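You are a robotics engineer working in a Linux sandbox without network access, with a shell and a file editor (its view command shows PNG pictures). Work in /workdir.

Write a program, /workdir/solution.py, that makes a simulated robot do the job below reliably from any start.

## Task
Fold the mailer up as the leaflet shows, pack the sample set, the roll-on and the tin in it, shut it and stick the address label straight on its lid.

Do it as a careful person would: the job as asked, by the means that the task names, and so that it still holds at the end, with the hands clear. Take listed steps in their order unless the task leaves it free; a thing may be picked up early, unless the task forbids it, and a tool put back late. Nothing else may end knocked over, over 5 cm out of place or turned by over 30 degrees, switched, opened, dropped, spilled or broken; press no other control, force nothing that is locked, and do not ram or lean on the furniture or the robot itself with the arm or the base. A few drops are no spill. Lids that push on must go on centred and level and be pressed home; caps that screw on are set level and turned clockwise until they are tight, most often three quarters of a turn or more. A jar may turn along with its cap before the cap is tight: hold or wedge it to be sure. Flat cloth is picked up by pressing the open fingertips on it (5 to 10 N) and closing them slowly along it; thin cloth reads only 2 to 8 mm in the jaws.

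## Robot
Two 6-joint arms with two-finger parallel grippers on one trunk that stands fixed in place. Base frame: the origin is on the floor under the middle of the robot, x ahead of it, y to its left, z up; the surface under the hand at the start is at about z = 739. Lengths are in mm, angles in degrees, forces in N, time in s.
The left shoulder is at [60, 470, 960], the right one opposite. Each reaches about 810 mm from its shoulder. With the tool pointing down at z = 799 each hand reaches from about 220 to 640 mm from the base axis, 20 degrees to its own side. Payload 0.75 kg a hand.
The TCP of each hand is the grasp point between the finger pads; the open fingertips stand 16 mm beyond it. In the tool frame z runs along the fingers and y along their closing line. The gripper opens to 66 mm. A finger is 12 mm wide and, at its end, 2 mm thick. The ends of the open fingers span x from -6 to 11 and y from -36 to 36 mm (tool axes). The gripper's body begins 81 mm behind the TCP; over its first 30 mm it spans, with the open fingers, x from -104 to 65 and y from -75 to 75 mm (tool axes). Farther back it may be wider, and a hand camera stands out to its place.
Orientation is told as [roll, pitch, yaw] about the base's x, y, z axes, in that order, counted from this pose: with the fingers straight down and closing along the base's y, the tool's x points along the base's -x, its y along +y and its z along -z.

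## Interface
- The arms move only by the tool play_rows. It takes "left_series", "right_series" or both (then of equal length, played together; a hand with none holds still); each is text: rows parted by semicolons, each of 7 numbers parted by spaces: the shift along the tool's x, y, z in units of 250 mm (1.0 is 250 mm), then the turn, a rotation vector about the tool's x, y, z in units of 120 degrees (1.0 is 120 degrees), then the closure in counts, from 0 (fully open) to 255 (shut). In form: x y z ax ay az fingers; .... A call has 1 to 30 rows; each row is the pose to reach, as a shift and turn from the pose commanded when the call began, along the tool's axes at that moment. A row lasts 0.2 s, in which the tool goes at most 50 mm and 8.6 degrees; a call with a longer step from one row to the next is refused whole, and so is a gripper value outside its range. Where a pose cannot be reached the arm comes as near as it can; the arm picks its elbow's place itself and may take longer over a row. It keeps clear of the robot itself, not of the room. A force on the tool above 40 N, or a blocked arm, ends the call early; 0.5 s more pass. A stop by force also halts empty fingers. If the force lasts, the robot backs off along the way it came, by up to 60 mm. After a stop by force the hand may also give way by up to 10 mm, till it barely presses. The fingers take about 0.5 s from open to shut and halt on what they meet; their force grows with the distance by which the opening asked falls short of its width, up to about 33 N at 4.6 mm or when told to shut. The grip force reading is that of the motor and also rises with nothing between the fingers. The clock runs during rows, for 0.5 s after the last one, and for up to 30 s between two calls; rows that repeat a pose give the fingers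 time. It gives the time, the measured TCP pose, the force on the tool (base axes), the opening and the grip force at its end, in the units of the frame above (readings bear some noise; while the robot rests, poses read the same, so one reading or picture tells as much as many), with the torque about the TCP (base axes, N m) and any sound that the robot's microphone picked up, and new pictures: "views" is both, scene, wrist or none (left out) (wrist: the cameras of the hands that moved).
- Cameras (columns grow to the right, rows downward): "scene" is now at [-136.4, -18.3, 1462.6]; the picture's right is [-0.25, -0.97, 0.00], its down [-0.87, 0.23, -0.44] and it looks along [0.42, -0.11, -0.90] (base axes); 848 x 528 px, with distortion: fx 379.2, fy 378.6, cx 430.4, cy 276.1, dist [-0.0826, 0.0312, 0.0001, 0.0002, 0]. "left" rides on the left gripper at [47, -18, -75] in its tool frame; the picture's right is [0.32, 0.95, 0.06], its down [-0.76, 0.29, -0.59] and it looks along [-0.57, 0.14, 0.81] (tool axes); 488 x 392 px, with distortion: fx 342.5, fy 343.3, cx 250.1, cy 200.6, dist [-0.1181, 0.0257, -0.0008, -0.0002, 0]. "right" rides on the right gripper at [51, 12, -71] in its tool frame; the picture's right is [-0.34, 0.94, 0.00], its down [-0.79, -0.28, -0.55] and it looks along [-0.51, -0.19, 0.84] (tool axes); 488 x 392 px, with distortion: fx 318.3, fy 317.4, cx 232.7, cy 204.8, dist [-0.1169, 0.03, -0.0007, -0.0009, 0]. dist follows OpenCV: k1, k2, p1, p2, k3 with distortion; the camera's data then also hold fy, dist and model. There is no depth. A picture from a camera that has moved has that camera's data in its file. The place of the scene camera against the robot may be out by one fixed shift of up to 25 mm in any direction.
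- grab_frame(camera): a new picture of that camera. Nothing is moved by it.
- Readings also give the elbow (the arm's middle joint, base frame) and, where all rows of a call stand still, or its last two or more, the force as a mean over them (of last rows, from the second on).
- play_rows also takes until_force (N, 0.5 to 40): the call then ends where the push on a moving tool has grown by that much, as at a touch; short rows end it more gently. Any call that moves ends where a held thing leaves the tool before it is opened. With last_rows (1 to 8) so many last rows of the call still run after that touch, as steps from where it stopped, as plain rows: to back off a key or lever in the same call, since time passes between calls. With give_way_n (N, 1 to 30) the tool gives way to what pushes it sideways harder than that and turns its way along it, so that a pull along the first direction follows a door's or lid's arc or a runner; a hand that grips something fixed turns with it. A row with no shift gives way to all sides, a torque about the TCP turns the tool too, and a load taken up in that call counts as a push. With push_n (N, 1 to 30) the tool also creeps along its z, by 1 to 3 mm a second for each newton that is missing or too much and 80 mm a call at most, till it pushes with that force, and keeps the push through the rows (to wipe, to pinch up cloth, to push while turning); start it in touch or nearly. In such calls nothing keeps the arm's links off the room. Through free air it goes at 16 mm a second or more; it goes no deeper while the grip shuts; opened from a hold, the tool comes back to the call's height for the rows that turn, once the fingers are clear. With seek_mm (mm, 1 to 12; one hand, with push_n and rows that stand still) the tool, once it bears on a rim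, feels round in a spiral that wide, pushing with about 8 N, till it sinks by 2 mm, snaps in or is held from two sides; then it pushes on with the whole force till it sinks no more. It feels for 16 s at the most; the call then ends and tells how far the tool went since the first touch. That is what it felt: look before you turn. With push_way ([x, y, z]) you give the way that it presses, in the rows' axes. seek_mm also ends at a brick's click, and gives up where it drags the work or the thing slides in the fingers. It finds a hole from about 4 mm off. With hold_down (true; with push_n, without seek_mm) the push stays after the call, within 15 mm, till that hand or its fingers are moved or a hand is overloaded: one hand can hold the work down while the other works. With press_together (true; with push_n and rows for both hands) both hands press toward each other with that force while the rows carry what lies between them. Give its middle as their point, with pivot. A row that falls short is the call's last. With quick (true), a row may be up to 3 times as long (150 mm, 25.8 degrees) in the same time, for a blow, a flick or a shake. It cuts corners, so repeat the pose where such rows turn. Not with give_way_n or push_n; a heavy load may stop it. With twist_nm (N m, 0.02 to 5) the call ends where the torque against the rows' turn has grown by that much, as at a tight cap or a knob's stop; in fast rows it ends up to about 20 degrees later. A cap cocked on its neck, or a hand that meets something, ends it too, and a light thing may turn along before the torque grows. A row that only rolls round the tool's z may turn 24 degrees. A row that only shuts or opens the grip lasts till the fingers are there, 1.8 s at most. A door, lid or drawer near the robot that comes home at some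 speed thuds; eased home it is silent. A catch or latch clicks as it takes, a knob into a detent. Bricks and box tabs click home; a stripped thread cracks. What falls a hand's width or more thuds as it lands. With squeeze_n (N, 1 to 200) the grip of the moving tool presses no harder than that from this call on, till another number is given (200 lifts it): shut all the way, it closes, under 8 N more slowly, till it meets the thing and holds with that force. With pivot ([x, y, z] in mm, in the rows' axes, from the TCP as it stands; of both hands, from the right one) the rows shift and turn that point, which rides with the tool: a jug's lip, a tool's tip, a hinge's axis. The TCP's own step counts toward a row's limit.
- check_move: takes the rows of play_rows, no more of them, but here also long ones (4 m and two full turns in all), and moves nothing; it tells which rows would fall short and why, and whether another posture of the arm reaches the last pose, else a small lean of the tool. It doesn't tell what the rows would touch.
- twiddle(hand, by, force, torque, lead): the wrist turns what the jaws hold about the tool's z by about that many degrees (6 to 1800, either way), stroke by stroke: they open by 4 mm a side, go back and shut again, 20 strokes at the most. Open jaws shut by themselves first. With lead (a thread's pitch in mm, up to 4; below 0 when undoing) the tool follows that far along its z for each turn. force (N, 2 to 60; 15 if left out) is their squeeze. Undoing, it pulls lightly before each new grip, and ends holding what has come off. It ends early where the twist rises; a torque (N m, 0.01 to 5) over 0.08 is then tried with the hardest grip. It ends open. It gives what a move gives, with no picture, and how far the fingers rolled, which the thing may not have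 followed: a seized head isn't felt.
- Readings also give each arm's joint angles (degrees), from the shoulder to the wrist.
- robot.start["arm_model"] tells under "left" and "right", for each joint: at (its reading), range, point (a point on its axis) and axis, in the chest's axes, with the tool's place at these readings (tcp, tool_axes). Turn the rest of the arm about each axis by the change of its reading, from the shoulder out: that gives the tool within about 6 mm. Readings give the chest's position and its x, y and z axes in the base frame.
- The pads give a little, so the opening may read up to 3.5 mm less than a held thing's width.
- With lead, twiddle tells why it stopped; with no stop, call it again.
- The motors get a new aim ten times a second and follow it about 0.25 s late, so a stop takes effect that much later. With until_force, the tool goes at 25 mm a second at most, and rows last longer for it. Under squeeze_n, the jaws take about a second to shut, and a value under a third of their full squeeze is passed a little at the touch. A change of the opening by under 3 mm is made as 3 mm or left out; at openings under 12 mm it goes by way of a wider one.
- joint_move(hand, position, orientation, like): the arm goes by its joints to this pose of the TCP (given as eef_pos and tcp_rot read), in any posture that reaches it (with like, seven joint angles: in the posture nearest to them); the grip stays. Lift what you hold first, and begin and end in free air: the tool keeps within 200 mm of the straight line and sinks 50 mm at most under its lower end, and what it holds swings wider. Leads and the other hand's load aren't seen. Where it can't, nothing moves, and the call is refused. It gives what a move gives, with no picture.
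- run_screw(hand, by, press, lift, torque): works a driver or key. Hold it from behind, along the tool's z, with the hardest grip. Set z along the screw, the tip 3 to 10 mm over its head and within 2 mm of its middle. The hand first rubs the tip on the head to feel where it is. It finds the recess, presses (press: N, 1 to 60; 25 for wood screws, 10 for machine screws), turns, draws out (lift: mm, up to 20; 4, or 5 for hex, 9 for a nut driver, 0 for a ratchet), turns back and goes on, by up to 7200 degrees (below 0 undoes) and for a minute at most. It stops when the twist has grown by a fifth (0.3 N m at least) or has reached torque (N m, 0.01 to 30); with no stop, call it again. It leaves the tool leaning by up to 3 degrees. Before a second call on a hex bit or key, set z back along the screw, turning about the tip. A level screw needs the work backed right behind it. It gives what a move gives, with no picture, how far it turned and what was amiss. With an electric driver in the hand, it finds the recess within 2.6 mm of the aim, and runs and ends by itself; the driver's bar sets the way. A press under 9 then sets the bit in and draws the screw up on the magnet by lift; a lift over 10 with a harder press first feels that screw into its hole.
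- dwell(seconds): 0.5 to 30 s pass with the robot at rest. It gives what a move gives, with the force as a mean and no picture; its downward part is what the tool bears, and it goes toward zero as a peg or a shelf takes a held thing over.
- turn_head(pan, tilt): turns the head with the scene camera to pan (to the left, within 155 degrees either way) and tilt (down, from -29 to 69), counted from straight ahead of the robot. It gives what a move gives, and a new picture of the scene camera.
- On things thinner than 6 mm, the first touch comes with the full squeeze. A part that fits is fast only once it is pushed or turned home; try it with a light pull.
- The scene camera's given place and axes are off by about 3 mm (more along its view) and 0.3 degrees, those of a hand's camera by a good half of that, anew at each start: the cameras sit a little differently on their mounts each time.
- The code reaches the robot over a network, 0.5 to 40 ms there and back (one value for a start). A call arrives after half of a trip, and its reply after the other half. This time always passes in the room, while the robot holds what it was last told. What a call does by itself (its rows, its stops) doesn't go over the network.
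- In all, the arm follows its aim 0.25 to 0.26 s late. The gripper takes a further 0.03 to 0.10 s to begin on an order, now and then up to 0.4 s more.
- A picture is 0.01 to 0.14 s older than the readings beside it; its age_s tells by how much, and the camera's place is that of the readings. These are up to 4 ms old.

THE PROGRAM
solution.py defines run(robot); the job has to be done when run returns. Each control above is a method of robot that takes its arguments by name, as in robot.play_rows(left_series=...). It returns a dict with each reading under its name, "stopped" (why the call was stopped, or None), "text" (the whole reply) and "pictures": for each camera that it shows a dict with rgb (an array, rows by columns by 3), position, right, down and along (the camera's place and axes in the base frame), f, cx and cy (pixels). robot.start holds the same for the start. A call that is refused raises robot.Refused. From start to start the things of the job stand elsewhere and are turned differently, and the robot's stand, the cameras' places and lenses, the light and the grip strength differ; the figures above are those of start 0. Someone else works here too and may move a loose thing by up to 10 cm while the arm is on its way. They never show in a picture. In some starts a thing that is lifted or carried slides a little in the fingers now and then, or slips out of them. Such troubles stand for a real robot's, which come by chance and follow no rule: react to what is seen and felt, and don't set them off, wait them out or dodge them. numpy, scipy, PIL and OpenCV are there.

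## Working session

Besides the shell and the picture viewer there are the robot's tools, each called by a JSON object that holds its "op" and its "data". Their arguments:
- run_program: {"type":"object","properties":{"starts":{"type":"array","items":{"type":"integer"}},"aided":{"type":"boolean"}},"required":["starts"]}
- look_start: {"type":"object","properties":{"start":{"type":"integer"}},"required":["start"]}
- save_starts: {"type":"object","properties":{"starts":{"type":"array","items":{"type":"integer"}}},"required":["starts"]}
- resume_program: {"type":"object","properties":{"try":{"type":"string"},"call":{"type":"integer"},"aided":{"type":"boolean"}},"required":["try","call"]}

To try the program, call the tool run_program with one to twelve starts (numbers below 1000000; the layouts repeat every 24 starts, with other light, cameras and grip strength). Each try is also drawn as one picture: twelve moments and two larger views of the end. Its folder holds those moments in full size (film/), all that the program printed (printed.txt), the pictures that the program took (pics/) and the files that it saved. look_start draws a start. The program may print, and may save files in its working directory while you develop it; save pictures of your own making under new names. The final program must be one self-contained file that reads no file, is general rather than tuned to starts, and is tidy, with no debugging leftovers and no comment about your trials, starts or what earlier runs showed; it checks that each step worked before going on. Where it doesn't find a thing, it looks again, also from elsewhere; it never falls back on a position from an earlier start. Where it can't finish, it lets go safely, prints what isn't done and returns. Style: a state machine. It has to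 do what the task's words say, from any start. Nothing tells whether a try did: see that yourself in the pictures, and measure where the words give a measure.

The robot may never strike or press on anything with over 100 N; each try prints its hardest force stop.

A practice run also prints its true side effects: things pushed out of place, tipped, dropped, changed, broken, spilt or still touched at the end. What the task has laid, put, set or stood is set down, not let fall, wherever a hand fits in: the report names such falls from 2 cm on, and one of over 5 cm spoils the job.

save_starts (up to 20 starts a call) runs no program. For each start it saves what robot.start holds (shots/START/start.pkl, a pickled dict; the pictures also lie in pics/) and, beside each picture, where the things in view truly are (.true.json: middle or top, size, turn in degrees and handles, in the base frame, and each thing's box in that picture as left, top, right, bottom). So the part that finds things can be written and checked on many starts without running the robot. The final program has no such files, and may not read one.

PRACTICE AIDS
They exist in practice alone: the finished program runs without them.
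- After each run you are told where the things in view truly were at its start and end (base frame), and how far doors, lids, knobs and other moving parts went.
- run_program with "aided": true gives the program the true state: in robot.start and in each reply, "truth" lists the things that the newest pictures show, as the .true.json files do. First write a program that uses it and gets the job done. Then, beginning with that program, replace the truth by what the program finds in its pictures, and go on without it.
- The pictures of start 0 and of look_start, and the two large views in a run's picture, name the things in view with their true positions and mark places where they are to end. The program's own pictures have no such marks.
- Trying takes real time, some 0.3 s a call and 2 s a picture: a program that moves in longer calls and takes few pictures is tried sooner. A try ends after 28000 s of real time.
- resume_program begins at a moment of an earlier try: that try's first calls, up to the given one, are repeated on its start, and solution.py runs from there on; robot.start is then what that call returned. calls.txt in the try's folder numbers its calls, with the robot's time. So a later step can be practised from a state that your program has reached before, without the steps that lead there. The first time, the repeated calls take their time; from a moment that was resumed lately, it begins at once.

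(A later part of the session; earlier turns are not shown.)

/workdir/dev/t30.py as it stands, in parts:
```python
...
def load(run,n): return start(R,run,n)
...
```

{"op": "run_program", "data": {"starts": [84,86,88,90,94,95], "aided": true}}

```text
start 84: the program ran to its end; ended at 1186 s after 754 calls; force stops 0; side effects: none; picture: runs/079_start84/film.png
truly, at the start (base frame, mm): mailer middle [285.0, -125.0, 736.0], turned -88.0 degrees; sample set middle [509.0, 111.0, 743.0], turned -111.0 degrees; mailer inside top [289.0, -124.0, 738.0], turned -88.0 degrees; roll-on middle [384.0, 110.0, 743.0], turned 78.0 degrees; tin middle [269.0, 208.0, 743.0], turned 140.0 degrees; address label middle [358.0, -451.0, 810.0], turned -87.0 degrees; mailer right back ear middle [383.0, -242.0, 736.0], turned to 0.0 degrees (shut 90.0, open 0.0); mailer right lid wing middle [477.0, -231.0, 736.0], turned to 0.0 degrees (shut 90.0, open 0.0); label feeder middle [400.0, -449.0, 772.0], turned -87.0 degrees; mailer right wall top middle [292.0, -297.0, 736.0], turned to 0.0 degrees (shut 90.0, open 0.0); mailer right outer wall middle [290.0, -258.0, 736.0], turned to -0.0 degrees (shut 90.0, open 0.0); mailer right inner wall middle [293.0, -335.0, 736.0], turned to 0.0 degrees (shut 90.0, open 0.0); mailer left wall top middle [279.0, 48.0, 736.0], turned to 0.0 degrees (shut 90.0, open 0.0); mailer left inner wall middle [277.0, 86.0, 736.0], turned to 0.0 degrees (shut 90.0, open 0.0); mailer back wall middle [380.0, -121.0, 736.0], turned to -0.0 degrees (shut 90.0, open 0.0); mailer lid middle [473.0, -117.0, 736.0], turned to -0.0 degrees (shut 90.0, open 0.0)
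truly, at the end (base frame, mm): address label middle [388.0, -20.0, 807.0], turned -90.0 degrees; mailer right wall top middle [384.0, -101.0, 807.0], turned to 93.6 degrees (shut 90.0, open 0.0); mailer left wall top middle [383.0, 90.0, 807.0], turned to 93.6 degrees (shut 90.0, open 0.0); label feeder middle [400.0, -449.0, 772.0], turned -87.0 degrees; mailer right outer wall middle [384.0, -104.0, 772.0], turned to 89.6 degrees (shut 90.0, open 0.0); mailer left outer wall middle [383.0, 93.0, 772.0], turned to 89.6 degrees (shut 90.0, open 0.0); mailer right inner wall middle [384.0, -97.0, 772.0], turned to 85.8 degrees (shut 90.0, open 0.0); mailer left inner wall middle [383.0, 86.0, 772.0], turned to 85.8 degrees (shut 90.0, open 0.0); mailer lid middle [384.0, -6.0, 805.0], turned to 91.3 degrees (shut 90.0, open 0.0); mailer front wall middle [324.0, -6.0, 772.0], turned to 89.3 degrees (shut 90.0, open 0.0); mailer tuck flap middle [327.0, -6.0, 771.0], turned to 88.3 degrees (shut 90.0, open 0.0); mailer back wall middle [442.0, -5.0, 772.0], turned to 91.0 degrees (shut 90.0, open 0.0)
truly, parts that move: mailer right back ear turns from 90 (shut) to 0 (open) degrees: 0 at the start, 0 to 152.7 on the way, 89.5 at the end; mailer right lid wing turns from 90 (shut) to 0 (open) degrees: 0 at the start, 0 to 155.1 on the way, 92 at the end; mailer right wall top turns from 90 (shut) to 0 (open) degrees: 0 at the start, 0 to 97.7 on the way, 93.6 at the end; mailer right outer wall turns from 90 (shut) to 0 (open) degrees: -0 at the start, -0 to 90 on the way, 89.6 at the end; mailer right inner wall turns from 90 (shut) to 0 (open) degrees: 0 at the start, 0 to 110.2 on the way, 85.8 at the end; mailer left wall top turns from 90 (shut) to 0 (open) degrees: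 0 at the start, 0 to 98.4 on the way, 93.6 at the end; mailer left inner wall turns from 90 (shut) to 0 (open) degrees: 0 at the start, 0 to 108.5 on the way, 85.8 at the end; mailer back wall turns from 90 (shut) to 0 (open) degrees: -0 at the start, -0 to 91.4 on the way, 91 at the end

start 86: the program ran to its end; ended at 1101 s after 670 calls; force stops 0; side effects: none; picture: runs/079_start86/film.png
truly, at the start (base frame, mm): mailer middle [276.0, 40.0, 731.0], turned -86.0 degrees; sample set middle [455.0, 285.0, 738.0], turned 111.0 degrees; mailer inside top [280.0, 40.0, 733.0], turned -86.0 degrees; roll-on middle [623.0, 226.0, 738.0], turned -102.0 degrees; tin middle [367.0, 318.0, 738.0], turned -65.0 degrees; address label middle [523.0, -302.0, 805.0], turned -86.0 degrees; mailer right back ear middle [378.0, -74.0, 731.0], turned to 0.0 degrees (shut 90.0, open 0.0); mailer right outer wall middle [286.0, -94.0, 731.0], turned to -0.0 degrees (shut 90.0, open 0.0); mailer right wall top middle [289.0, -132.0, 731.0], turned to 0.0 degrees (shut 90.0, open 0.0); mailer back wall middle [371.0, 47.0, 731.0], turned to -0.0 degrees (shut 90.0, open 0.0); mailer right inner wall middle [292.0, -170.0, 731.0], turned to 0.0 degrees (shut 90.0, open 0.0); mailer right lid wing middle [471.0, -60.0, 731.0], turned to 0.0 degrees (shut 90.0, open 0.0); mailer left lid wing middle [455.0, 167.0, 731.0], turned to 0.0 degrees (shut 90.0, open 0.0); mailer lid middle [463.0, 54.0, 731.0], turned to -0.0 degrees (shut 90.0, open 0.0); mailer left back ear middle [360.0, 168.0, 731.0], turned to 0.0 degrees (shut 90.0, open 0.0); mailer left inner wall middle [261.0, 251.0, 731.0], turned to 0.0 degrees (shut 90.0, open 0.0)
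truly, at the end (base frame, mm): address label middle [380.0, -40.0, 802.0], turned -91.0 degrees; mailer right wall top middle [374.0, -118.0, 802.0], turned to 93.6 degrees (shut 90.0, open 0.0); mailer left wall top middle [378.0, 72.0, 802.0], turned to 93.2 degrees (shut 90.0, open 0.0); mailer right outer wall middle [374.0, -122.0, 767.0], turned to 89.6 degrees (shut 90.0, open 0.0); mailer left outer wall middle [379.0, 75.0, 767.0], turned to 89.6 degrees (shut 90.0, open 0.0); mailer right inner wall middle [375.0, -115.0, 767.0], turned to 85.9 degrees (shut 90.0, open 0.0); mailer left inner wall middle [378.0, 68.0, 767.0], turned to 86.2 degrees (shut 90.0, open 0.0); label feeder middle [566.0, -298.0, 767.0], turned -86.0 degrees; mailer lid middle [377.0, -23.0, 800.0], turned to 91.5 degrees (shut 90.0, open 0.0); mailer front wall middle [317.0, -22.0, 767.0], turned to 89.4 degrees (shut 90.0, open 0.0); mailer tuck flap middle [320.0, -22.0, 766.0], turned to 88.2 degrees (shut 90.0, open 0.0); mailer back wall middle [435.0, -24.0, 767.0], turned to 90.8 degrees (shut 90.0, open 0.0); face cloth middle [429.0, -582.0, 756.0], its own corners [[397.0, -526.0, 735.0], [464.0, -619.0, 737.0], [501.0, -680.0, 735.0], [463.0, -534.0, 766.0]], 23% lying open
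truly, parts that move: mailer right back ear turns from 90 (shut) to 0 (open) degrees: 0 at the start, 0 to 146.1 on the way, 89.5 at the end; mailer right outer wall turns from 90 (shut) to 0 (open) degrees: -0 at the start, -0.1 to 90.3 on the way, 89.6 at the end; mailer right wall top turns from 90 (shut) to 0 (open) degrees: 0 at the start, 0 to 96 on the way, 93.6 at the end; mailer back wall turns from 90 (shut) to 0 (open) degrees: -0 at the start, -0 to 91.6 on the way, 90.8 at the end; mailer right inner wall turns from 90 (shut) to 0 (open) degrees: 0 at the start, 0 to 110.1 on the way, 85.9 at the end; mailer right lid wing turns from 90 (shut) to 0 (open) degrees: 0 at the start, -0.7 to 156.3 on the way, 92.9 at the end; mailer left lid wing turns from 90 (shut) to 0 (open) degrees: 0 at the start, 0 to 156.2 on the way, 92.8 at the end; mailer lid turns from 90 (shut) to 0 (open) degrees: -0 at the start, -1.5 to 91.5 on the way, 91.5 at the end

start 88: the program ran to its end; ended at 1078 s after 647 calls; force stops 0; side effects: none; picture: runs/079_start88/film.png
truly, at the start (base frame, mm): mailer middle [317.0, -72.0, 734.0], turned -73.0 degrees; sample set middle [406.0, 211.0, 741.0], turned -106.0 degrees; mailer inside top [321.0, -71.0, 736.0], turned -73.0 degrees; roll-on middle [578.0, 145.0, 741.0], turned 128.0 degrees; tin middle [317.0, 199.0, 741.0], turned 128.0 degrees; address label middle [409.0, -429.0, 808.0], turned -112.0 degrees; mailer right back ear middle [441.0, -161.0, 734.0], turned to 0.0 degrees (shut 90.0, open 0.0); mailer right wall top middle [367.0, -238.0, 734.0], turned to 0.0 degrees (shut 90.0, open 0.0); mailer right outer wall middle [356.0, -200.0, 734.0], turned to -0.0 degrees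 (shut 90.0, open 0.0); mailer right inner wall middle [378.0, -274.0, 734.0], turned to 0.0 degrees (shut 90.0, open 0.0); mailer right lid wing middle [529.0, -126.0, 734.0], turned to 0.0 degrees (shut 90.0, open 0.0); mailer left back ear middle [371.0, 71.0, 734.0], turned to 0.0 degrees (shut 90.0, open 0.0); mailer right front ear middle [263.0, -215.0, 734.0], turned to -0.0 degrees (shut 90.0, open 0.0); mailer left lid wing middle [463.0, 91.0, 734.0], turned to 0.0 degrees (shut 90.0, open 0.0); mailer back wall middle [407.0, -45.0, 734.0], turned to -0.0 degrees (shut 90.0, open 0.0); mailer left inner wall middle [255.0, 130.0, 734.0], turned to 0.0 degrees (shut 90.0, open 0.0)
truly, at the end (base frame, mm): address label middle [373.0, -35.0, 805.0], turned -90.0 degrees; mailer left wall top middle [371.0, 72.0, 805.0], turned to 93.0 degrees (shut 90.0, open 0.0); mailer right wall top middle [370.0, -118.0, 805.0], turned to 92.9 degrees (shut 90.0, open 0.0); label feeder middle [449.0, -445.0, 770.0], turned -112.0 degrees; mailer left outer wall middle [371.0, 76.0, 770.0], turned to 89.6 degrees (shut 90.0, open 0.0); mailer right outer wall middle [370.0, -121.0, 770.0], turned to 89.6 degrees (shut 90.0, open 0.0); mailer left inner wall middle [371.0, 69.0, 770.0], turned to 86.4 degrees (shut 90.0, open 0.0); mailer right inner wall middle [370.0, -114.0, 770.0], turned to 86.5 degrees (shut 90.0, open 0.0); mailer lid middle [371.0, -23.0, 803.0], turned to 91.3 degrees (shut 90.0, open 0.0); mailer front wall middle [311.0, -22.0, 769.0], turned to 89.3 degrees (shut 90.0, open 0.0); mailer tuck flap middle [314.0, -22.0, 768.0], turned to 88.3 degrees (shut 90.0, open 0.0); mailer back wall middle [429.0, -23.0, 770.0], turned to 91.0 degrees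 (shut 90.0, open 0.0)
truly, parts that move: mailer right back ear turns from 90 (shut) to 0 (open) degrees: 0 at the start, 0 to 149.4 on the way, 89.5 at the end; mailer right wall top turns from 90 (shut) to 0 (open) degrees: 0 at the start, 0 to 94.1 on the way, 92.9 at the end; mailer right outer wall turns from 90 (shut) to 0 (open) degrees: -0 at the start, -0.1 to 90.4 on the way, 89.6 at the end; mailer right inner wall turns from 90 (shut) to 0 (open) degrees: 0 at the start, 0 to 110.3 on the way, 86.5 at the end; mailer right lid wing turns from 90 (shut) to 0 (open) degrees: 0 at the start, -1.4 to 157.2 on the way, 93 at the end; mailer left back ear turns from 90 (shut) to 0 (open) degrees: 0 at the start, 0 to 145.8 on the way, 89.5 at the end; mailer right front ear turns from 90 (shut) to 0 (open) degrees: -0 at the start, -24.6 to 145.1 on the way, 89.5 at the end; mailer left lid wing turns from 90 (shut) to 0 (open) degrees: 0 at the start, 0 to 158.7 on the way, 89.4 at the end

start 90: the program ran to its end; ended at 1088 s after 647 calls; force stops 0; side effects: none; picture: runs/079_start90/film.png
truly, at the start (base frame, mm): mailer middle [303.0, -140.0, 733.0], turned -97.0 degrees; sample set middle [260.0, 209.0, 739.0], turned 2.0 degrees; mailer inside top [307.0, -140.0, 734.0], turned -97.0 degrees; roll-on middle [506.0, 103.0, 739.0], turned -170.0 degrees; tin middle [576.0, 49.0, 740.0], turned -155.0 degrees; address label middle [441.0, -405.0, 806.0], turned -99.0 degrees; label feeder middle [484.0, -412.0, 769.0], turned -99.0 degrees; mailer right lid wing middle [476.0, -274.0, 733.0], turned to 0.0 degrees (shut 90.0, open 0.0); mailer left inner wall middle [327.0, 70.0, 733.0], turned to 0.0 degrees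 (shut 90.0, open 0.0); mailer left wall top middle [323.0, 32.0, 733.0], turned to 0.0 degrees (shut 90.0, open 0.0); mailer left outer wall middle [318.0, -7.0, 733.0], turned to -0.0 degrees (shut 90.0, open 0.0); mailer right back ear middle [382.0, -271.0, 733.0], turned to 0.0 degrees (shut 90.0, open 0.0); mailer left back ear middle [409.0, -30.0, 733.0], turned to 0.0 degrees (shut 90.0, open 0.0); mailer left front ear middle [224.0, -9.0, 733.0], turned to -0.0 degrees (shut 90.0, open 0.0); mailer right inner wall middle [279.0, -349.0, 733.0], turned to 0.0 degrees (shut 90.0, open 0.0); mailer right wall top middle [283.0, -312.0, 733.0], turned to 0.0 degrees (shut 90.0, open 0.0)
truly, at the end (base frame, mm): address label middle [383.0, -32.0, 803.0], turned -88.0 degrees; mailer left wall top middle [376.0, 79.0, 804.0], turned to 93.1 degrees (shut 90.0, open 0.0); mailer right wall top middle [382.0, -111.0, 804.0], turned to 93.4 degrees (shut 90.0, open 0.0); label feeder middle [484.0, -412.0, 769.0], turned -99.0 degrees; mailer left outer wall middle [376.0, 82.0, 768.0], turned to 89.6 degrees (shut 90.0, open 0.0); mailer right outer wall middle [382.0, -115.0, 768.0], turned to 89.6 degrees (shut 90.0, open 0.0); mailer left inner wall middle [376.0, 75.0, 768.0], turned to 86.3 degrees (shut 90.0, open 0.0); mailer right inner wall middle [382.0, -107.0, 768.0], turned to 86.0 degrees (shut 90.0, open 0.0); mailer lid middle [379.0, -16.0, 801.0], turned to 91.3 degrees (shut 90.0, open 0.0); mailer front wall middle [319.0, -18.0, 768.0], turned to 89.3 degrees (shut 90.0, open 0.0); mailer tuck flap middle [322.0, -18.0, 767.0], turned to 88.4 degrees (shut 90.0, open 0.0); mailer back wall middle [437.0, -14.0, 768.0], turned to 91.0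 degrees (shut 90.0, open 0.0)
truly, parts that move: mailer right lid wing turns from 90 (shut) to 0 (open) degrees: 0 at the start, -1 to 153.1 on the way, 91 at the end; mailer left inner wall turns from 90 (shut) to 0 (open) degrees: 0 at the start, 0 to 109.8 on the way, 86.3 at the end; mailer left wall top turns from 90 (shut) to 0 (open) degrees: 0 at the start, 0 to 94.1 on the way, 93.1 at the end; mailer left outer wall turns from 90 (shut) to 0 (open) degrees: -0 at the start, -0 to 90.4 on the way, 89.6 at the end; mailer right back ear turns from 90 (shut) to 0 (open) degrees: 0 at the start, 0 to 146.9 on the way, 89.5 at the end; mailer left back ear turns from 90 (shut) to 0 (open) degrees: 0 at the start, 0 to 143.3 on the way, 89.5 at the end; mailer left front ear turns from 90 (shut) to 0 (open) degrees: -0 at the start, -24 to 144.3 on the way, 89.5 at the end; mailer right inner wall turns from 90 (shut) to 0 (open) degrees: 0 at the start, 0 to 109.9 on the way, 86 at the end

start 94: the program ran to its end; ended at 1082 s after 663 calls; force stops 0; side effects: none; picture: runs/079_start94/film.png
truly, at the start (base frame, mm): mailer middle [292.0, -130.0, 738.0], turned -93.0 degrees; sample set middle [494.0, 97.0, 745.0], turned -177.0 degrees; mailer inside top [296.0, -130.0, 740.0], turned -93.0 degrees; roll-on middle [424.0, 225.0, 744.0], turned -76.0 degrees; tin middle [305.0, 229.0, 745.0], turned 114.0 degrees; address label middle [377.0, -394.0, 812.0], turned -74.0 degrees; mailer left inner wall middle [305.0, 81.0, 738.0], turned to 0.0 degrees (shut 90.0, open 0.0); mailer left wall top middle [303.0, 43.0, 738.0], turned to 0.0 degrees (shut 90.0, open 0.0); mailer left outer wall middle [300.0, 4.0,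 738.0], turned to -0.0 degrees (shut 90.0, open 0.0); mailer left back ear middle [393.0, -14.0, 738.0], turned to 0.0 degrees (shut 90.0, open 0.0); mailer right back ear middle [378.0, -257.0, 738.0], turned to 0.0 degrees (shut 90.0, open 0.0); mailer left front ear middle [207.0, -3.0, 738.0], turned to -0.0 degrees (shut 90.0, open 0.0); mailer right outer wall middle [284.0, -264.0, 738.0], turned to -0.0 degrees (shut 90.0, open 0.0); label feeder middle [419.0, -382.0, 774.0], turned -74.0 degrees; mailer right wall top middle [282.0, -303.0, 738.0], turned to 0.0 degrees (shut 90.0, open 0.0); mailer back wall middle [387.0, -136.0, 738.0], turned to -0.0 degrees (shut 90.0, open 0.0)
truly, at the end (base frame, mm): address label middle [379.0, -36.0, 809.0], turned -90.0 degrees; label feeder middle [419.0, -382.0, 774.0], turned -74.0 degrees; mailer left wall top middle [374.0, 75.0, 809.0], turned to 93.2 degrees (shut 90.0, open 0.0); mailer right wall top middle [377.0, -115.0, 809.0], turned to 93.8 degrees (shut 90.0, open 0.0); mailer left outer wall middle [374.0, 79.0, 774.0], turned to 89.6 degrees (shut 90.0, open 0.0); mailer right outer wall middle [377.0, -119.0, 774.0], turned to 89.6 degrees (shut 90.0, open 0.0); mailer left inner wall middle [374.0, 71.0, 774.0], turned to 86.2 degrees (shut 90.0, open 0.0); mailer right inner wall middle [377.0, -111.0, 774.0], turned to 85.6 degrees (shut 90.0, open 0.0); mailer lid middle [376.0, -20.0, 807.0], turned to 91.3 degrees (shut 90.0, open 0.0); mailer front wall middle [316.0, -21.0, 773.0], turned to 89.3 degrees (shut 90.0, open 0.0); mailer tuck flap middle [319.0, -21.0, 772.0], turned to 88.4 degrees (shut 90.0, open 0.0); mailer back wall middle [434.0, -19.0, 774.0], turned to 91.0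 degrees (shut 90.0, open 0.0); face cloth middle [283.0, -659.0, 763.0], its own corners [[261.0, -598.0, 742.0], [312.0, -701.0, 744.0], [338.0, -767.0, 742.0], [325.0, -617.0, 773.0]], 23% lying open
truly, parts that move: mailer left inner wall turns from 90 (shut) to 0 (open) degrees: 0 at the start, 0 to 110.3 on the way, 86.2 at the end; mailer left wall top turns from 90 (shut) to 0 (open) degrees: 0 at the start, 0 to 94.1 on the way, 93.2 at the end; mailer left outer wall turns from 90 (shut) to 0 (open) degrees: -0 at the start, -0.1 to 90.4 on the way, 89.6 at the end; mailer left back ear turns from 90 (shut) to 0 (open) degrees: 0 at the start, 0 to 145 on the way, 89.5 at the end; mailer right back ear turns from 90 (shut) to 0 (open) degrees: 0 at the start, 0 to 150.4 on the way, 89.5 at the end; mailer left front ear turns from 90 (shut) to 0 (open) degrees: -0 at the start, -24.5 to 145.2 on the way, 89.5 at the end; mailer right outer wall turns from 90 (shut) to 0 (open) degrees: -0 at the start, -0.1 to 90.3 on the way, 89.6 at the end; mailer right wall top turns from 90 (shut) to 0 (open) degrees: 0 at the start, 0 to 94.3 on the way, 93.8 at the end

start 95: the program ran to its end; ended at 1134 s after 702 calls; force stops 0; side effects: none; picture: runs/079_start95/film.png
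truly, at the start (base frame, mm): mailer middle [289.0, -9.0, 748.0], turned -84.0 degrees; sample set middle [504.0, 277.0, 754.0], turned 110.0 degrees; mailer inside top [293.0, -8.0, 749.0], turned -84.0 degrees; roll-on middle [500.0, 366.0, 754.0], turned 172.0 degrees; tin middle [353.0, 318.0, 754.0], turned 2.0 degrees; address label middle [404.0, -322.0, 821.0], turned -105.0 degrees; mailer back wall middle [383.0, 1.0, 748.0], turned to -0.0 degrees (shut 90.0, open 0.0); mailer right back ear middle [394.0, -120.0, 748.0], turned to 0.0 degrees (shut 90.0, open 0.0); mailer right outer wall middle [302.0, -142.0, 748.0], turned to -0.0 degrees (shut 90.0, open 0.0); mailer lid middle [475.0, 10.0, 748.0], turned to -0.0 degrees (shut 90.0, open 0.0); mailer right lid wing middle [487.0, -103.0, 748.0], turned to 0.0 degrees (shut 90.0, open 0.0); mailer left back ear middle [369.0, 122.0, 748.0], turned to 0.0 degrees (shut 90.0, open 0.0); mailer right wall top middle [306.0, -181.0, 748.0], turned to 0.0 degrees (shut 90.0, open 0.0); mailer front wall middle [195.0, -18.0, 748.0], turned to 0.0 degrees (shut 90.0, open 0.0); mailer left outer wall middle [275.0, 125.0, 748.0], turned to -0.0 degrees (shut 90.0, open 0.0); mailer right front ear middle [208.0, -139.0, 748.0], turned to -0.0 degrees (shut 90.0, open 0.0)
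truly, at the end (base frame, mm): address label middle [378.0, -37.0, 818.0], turned -89.0 degrees; label feeder middle [445.0, -334.0, 784.0], turned -105.0 degrees; mailer right wall top middle [376.0, -116.0, 819.0], turned to 93.4 degrees (shut 90.0, open 0.0); mailer left wall top middle [376.0, 75.0, 819.0], turned to 93.2 degrees (shut 90.0, open 0.0); mailer right outer wall middle [376.0, -119.0, 783.0], turned to 89.6 degrees (shut 90.0, open 0.0); mailer left outer wall middle [376.0, 78.0, 783.0], turned to 89.6 degrees (shut 90.0, open 0.0); mailer right inner wall middle [376.0, -112.0, 783.0], turned to 86.0 degrees (shut 90.0, open 0.0); mailer left inner wall middle [376.0, 71.0, 783.0], turned to 86.2 degrees (shut 90.0, open 0.0); mailer lid middle [376.0, -20.0, 816.0], turned to 91.3 degrees (shut 90.0, open 0.0); mailer front wall middle [317.0, -20.0, 783.0], turned to 89.3 degrees (shut 90.0, open 0.0); mailer tuck flap middle [320.0, -20.0, 782.0], turned to 88.4 degrees (shut 90.0, open 0.0); mailer back wall middle [434.0, -21.0, 783.0], turned to 91.0 degrees (shut 90.0, open 0.0); face cloth middle [378.0, -584.0, 772.0], its own corners [[350.0, -526.0, 751.0], [410.0, -623.0, 754.0], [443.0, -687.0, 751.0], [416.0, -539.0, 782.0]], 23% lying open
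truly, parts that move: mailer back wall turns from 90 (shut) to 0 (open) degrees: -0 at the start, -0 to 91.1 on the way, 91 at the end; mailer right back ear turns from 90 (shut) to 0 (open) degrees: 0 at the start, 0 to 151.8 on the way, 89.5 at the end; mailer right outer wall turns from 90 (shut) to 0 (open) degrees: -0 at the start, -0.1 to 90.3 on the way, 89.6 at the end; mailer lid turns from 90 (shut) to 0 (open) degrees: -0 at the start, -1.4 to 91.3 on the way, 91.3 at the end; mailer right lid wing turns from 90 (shut) to 0 (open) degrees: 0 at the start, -1.7 to 155.9 on the way, 92.8 at the end; mailer left back ear turns from 90 (shut) to 0 (open) degrees: 0 at the start, 0 to 146.9 on the way, 89.5 at the end; mailer right wall top turns from 90 (shut) to 0 (open) degrees: 0 at the start, 0 to 97.8 on the way, 93.4 at the end; mailer front wall turns from 90 (shut) to 0 (open) degrees: 0 at the start, 0 to 147.4 on the way, 89.3 at the end
```

```bash
cd /workdir; grep -a -o -H "^ *#\? *[0-9]* .\{0,24\}.*[A-Z_]\{4,\}: [a-z_].*" runs/079*/out.txt | sed 's/runs.079_start//; s/.out.txt//' | cut -c1-230
```

```text
84:  123 156s carry:201  [L lag -2,1,0 F -5,3,0 o0]LAY_OUT: the move was stopped: stopped in row 1 (left hand): the held thing left the tool; the commanded pose is now the measured one
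84:   REFUSED stick:346 joint_move was refused: it found no way there; nothing movedSTICK_LABEL: joint_move was refused: it found no way there; nothing moved
86:  654 1084s smooth:375  [L lag -1,-2,1 F 5,-2,1 o0]SMOOTH_LABEL: the label is not straight
95:  99 130s pick_up:187 LAY_OUT: the roll-on is not between the fingers
95:  506 814s carry:201  [L lag 0,-1,0 F 3,0,-1 o0]PACK: the move was stopped: stopped in row 4 (left hand): the held thing left the tool; the commanded pose is now the measured one
```

```bash
cd /workdir/dev; grep -a -B8 -A10 "STICK_LABEL: joint" ../runs/079_start84/out.txt | cut -c1-170; echo ......; grep -a -B5 -A3 "not straight" ../runs/079_start86/out.txt | cut -c1-170; grep -a "address label" ../runs/079_start86/out.txt | tail -2; echo .....; grep -a -B3 "LAY_OUT: the move" ../runs/079_start84/out.txt | cut -c1-130;  grep -a -B3 "PACK: the move" ../runs/079_start95/out.txt | cut -c1-130
```

```text
  710 1137s pinch:330 addr(362,-455,90 y-87 t4) [R lag 0,0,2 F 6,-1,0 o0]
  711 1140s peel:336 addr(320,-461,130 y-88 t72) [R lag 2,-3,1 F 0,-1,-3 o0]
## 711 1140s STICK_LABEL 
  712 1141s stick:342  q 20,-6,121,-150,-60,89
  713 1143s stick:343  [L lag -5,0,-3 F -5,6,0 o0]
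# 716 stick:344 (381 -9 y0) lwt:94 liw:86 rwt:94 riw:86 ERR 0,-1,0 lwt-8 liw+8 rwt-8 riw+8
   REFUSED stick:346 joint_move was refused: it found no way there; nothing moved
  717 1146s stick:346 addr(387,-337,172 y-74 t51) q 17,-22,148,31,11,72
   REFUSED stick:346 joint_move was refused: it found no way there; nothing movedSTICK_LABEL: joint_move was refused: it found no way there; nothing moved
#! recover
  718 1147s release:112 addr(388,-337,172 y-75 t52) [L lag -2,2,-8 F 3,-3,1 o16]
  719 1149s release:115 addr(388,-337,172 y-74 t52) [L lag 0,0,1 F 6,-1,-1 o16]
  720 1150s release:115  [L lag 1,1,2 F 6,-1,0 o16]
## 720 1150s STICK_LABEL 
  721 1151s stick:342  q 20,-5,120,-151,-60,89
  722 1153s stick:343  [L lag -1,1,-2 F -6,6,0 o0]
# 725 stick:344 (381 -9 y0) lwt:94 liw:86 rwt:94 riw:86 ERR 0,-1,0 lwt-8 liw+8 rwt-8 riw+8
   REFUSED stick:346 joint_move was refused: it found no way there; nothing moved
  726 1156s stick:346 addr(412,-288,206 y-73 t41) q 28,-20,147,49,-7,61
......
  646 1076s smooth:370 lid:91 addr(380,-40,72 y-91 t2) [L lag 0,-2,3 F 0,0,-4 o0]
  647 1078s smooth:371  [L lag 1,1,2 F 3,-4,-1 o0]
# 650 smooth:372 (378 -23 y-1) lid:91 tf:88 lwt:93 liw:86 rwt:94 riw:86 ERR -1,0,0 tf+32 lwt-7 liw+8 rwt-8 riw+8
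# 652_left address label (393 -30 y-91) ERR 12,10,90
  653 1082s smooth:375  [L lag 1,1,2 F 5,-5,0 o0]
  654 1084s smooth:375  [L lag -1,-2,1 F 5,-2,1 o0]SMOOTH_LABEL: the label is not straight
#! recover
## 654 1084s SMOOTH_LABEL 
  655 1085s smooth:366  q 21,-4,120,-144,-60,94
# 652_left address label (393 -30 y-91) ERR 12,10,90
# 666_left address label (381 -42 y-2) ERR -1,-2,-1
.....
  120 152s pick_up:187 samp(506,107,8 y-111 t0)
  121 153s carry:197 samp(505,108,8 y-111 t0) [L lag 1,-1,5 F 6,-4,-3 o52]
  122 155s carry:197  (left tool) [L lag 0,0,0 F 3,-2,0 o22]
  123 156s carry:201  [L lag -2,1,0 F -5,3,0 o0]LAY_OUT: the move was stopped: stopped in row 1 (left hand): the held thing left t
  503 809s pick_up:187 samp(551,246,8 y125 t0)
  504 810s carry:197 samp(554,246,44 y125 t1) [L lag 1,0,3 F 0,0,-4 o52]
  505 812s carry:197 samp(556,246,8 y124 t0) (left tool) [L lag 0,0,0 F -1,0,0 o27]
  506 814s carry:201  [L lag 0,-1,0 F 3,0,-1 o0]PACK: the move was stopped: stopped in row 4 (left hand): the held thing left the 
```

```bash
cd /workdir/dev; grep -a "roll_in" ../runs/079_start88/out.txt | head -8 | cut -c1-150; grep -a -h "^# .* roll_in:.*rbe" ../runs/07[359]*/out.txt | grep -v "rbe:[6-9][0-9]" | cut -c1-100 | awk '{$2="";$3="";print}' | head -24; python3 - <<'E'
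import json,numpy as np
for s,ns in ((88,(310,317,326,333)),(90,(313,320,341,348))):
    for n in ns:
        d=json.load(open(f'../runs/078_start{s}/pics/{n}_right.json')); print(s,n,np.round(d['position']),np.round(d['along'],2))
E
A=../runs/078_start88/pics; B=../runs/078_start90/pics; python3 - <<'E'
import cv2,numpy as np
R=[]
for s,ns in ((88,(310,326)),(90,(313,341))):
    R.append(np.hstack([x for n in ns for x in (cv2.resize(cv2.imread(f'../runs/078_start{s}/pics/{n}_right.png'),(375,300)),cv2.resize(cv2.imread(f'../runs/078_start{s}/pics/{n+1}_scene.png')[120:320,300:550],(375,300)))]))
cv2.imwrite('../pics/m.png',np.vstack(R))
E
```

```text
  281 401s roll_in:337  q 14,12,110,49,82,-69
  282 403s roll_in:337  [R lag -4,0,-2 F -9,-3,2 o0]
# 285 roll_in:337 (396 37 y0) rbe:0 ERR 0,0,0 
  286 407s roll_in:338  [R lag -5,4,-2 F 1,0,2 o0]
  287 413s roll_in:339 (396 39 y0) bw:89 rbe:149 rlw:-1 [R lag 4,-4,-3 F -3,-6,1 o20]
  288 421s roll_in:340 (397 40 y0) rbe:145 rlw:1
  289 423s roll_in:341 rbe:82 rlw:2 [R lag 4,-2,0 F 6,2,-4 o57]
# 292 roll_in:341 (397 40 y0) rbe:82 ERR 0,0,0 
#   (398 37 y0) rbe:0 ERR -2,1,0
#   (402 57 y1) rbe:0 ERR -1,0,0
#   (402 41 y2) lbe:8 rbe:0 ERR -1,0,0
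#   (396 38 y0) lbe:8 rbe:0 ERR 0,-1,0
#   (400 42 y1) rbe:0 ERR -1,0,0
#   (398 38 y1) rbe:0 ERR 0,0,0
#   (399 37 y1) rbe:0 ERR 0,1,0
#   (402 59 y1) rbe:0 ERR 0,0,0
#   (402 46 y3) rbe:0 ERR 2,-2,-1
#   (396 36 y0) lbe:9 rbe:0 ERR -1,0,0
#   (398 37 y0) lbe:8 rbe:0 ERR -1,0,1
#   (404 41 y2) rbe:0 ERR 1,0,0
#   (397 40 y0) lbe:8 rbe:0 ERR 0,-2,0
#   (400 57 y1) rbe:0 ERR 0,-1,0
#   (396 37 y0) rbe:0 ERR 0,0,0
#   (404 43 y2) rbe:0 ERR 1,0,0
#   (403 41 y2) rbe:0 ERR -1,0,0
#   (400 109 y1) rbe:0 ERR -1,0,0
88 310 [ 507. -224.  848.] [ 0.08  0.93 -0.37]
88 317 [ 455. -233.  811.] [0.12 0.99 0.06]
88 326 [ 484. -229.  843.] [ 0.11  0.94 -0.33]
88 333 [ 441. -233.  812.] [0.15 0.99 0.06]
90 313 [ 484. -240.  852.] [ 0.18  0.93 -0.32]
90 320 [ 431. -243.  821.] [0.23 0.96 0.12]
90 341 [ 493. -242.  848.] [ 0.16  0.95 -0.27]
90 348 [ 452. -242.  818.] [0.2  0.97 0.13]
```

View /workdir/pics/m.png

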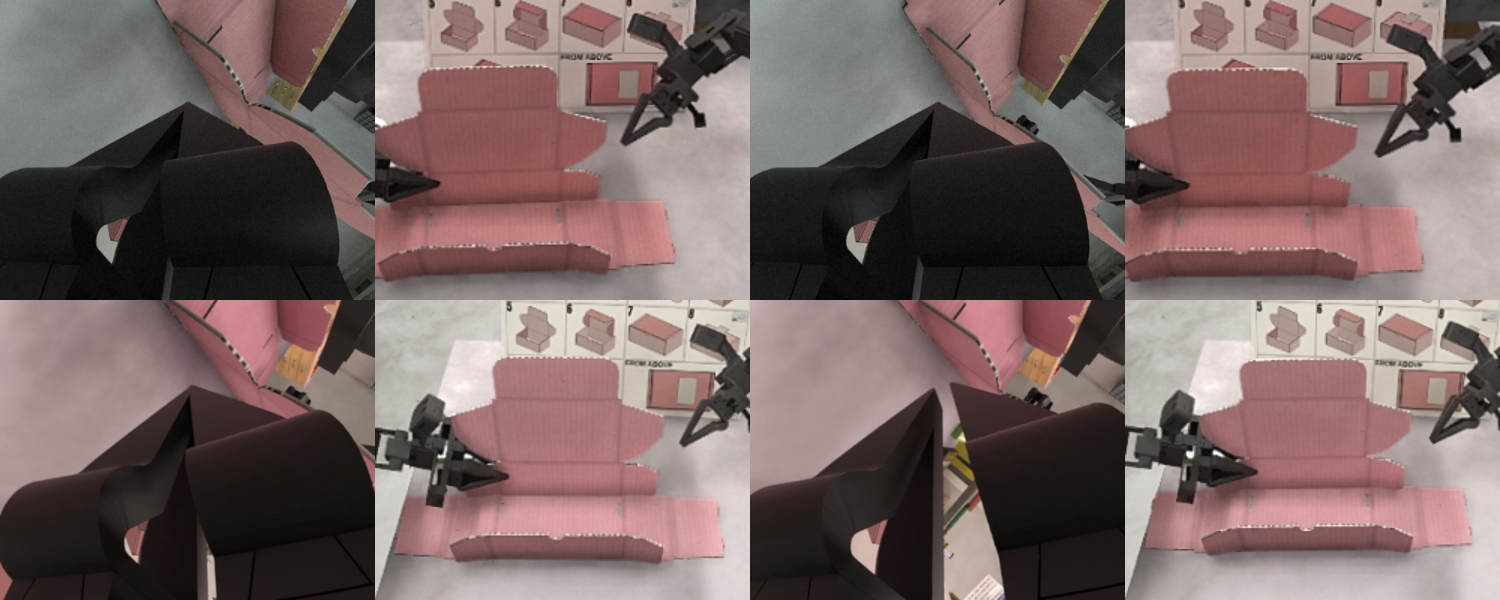

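```bash
cd /workdir; wc -l dev/src/*.py
```

```text
   155 dev/src/10_core.py
   146 dev/src/15_pictures.py
   160 dev/src/20_mailer.py
   295 dev/src/30_motion.py
   275 dev/src/40_finding.py
   178 dev/src/50_eyes.py
   496 dev/src/60_hands.py
   382 dev/src/70_carrying.py
   276 dev/src/80_job.py
  2363 total
```

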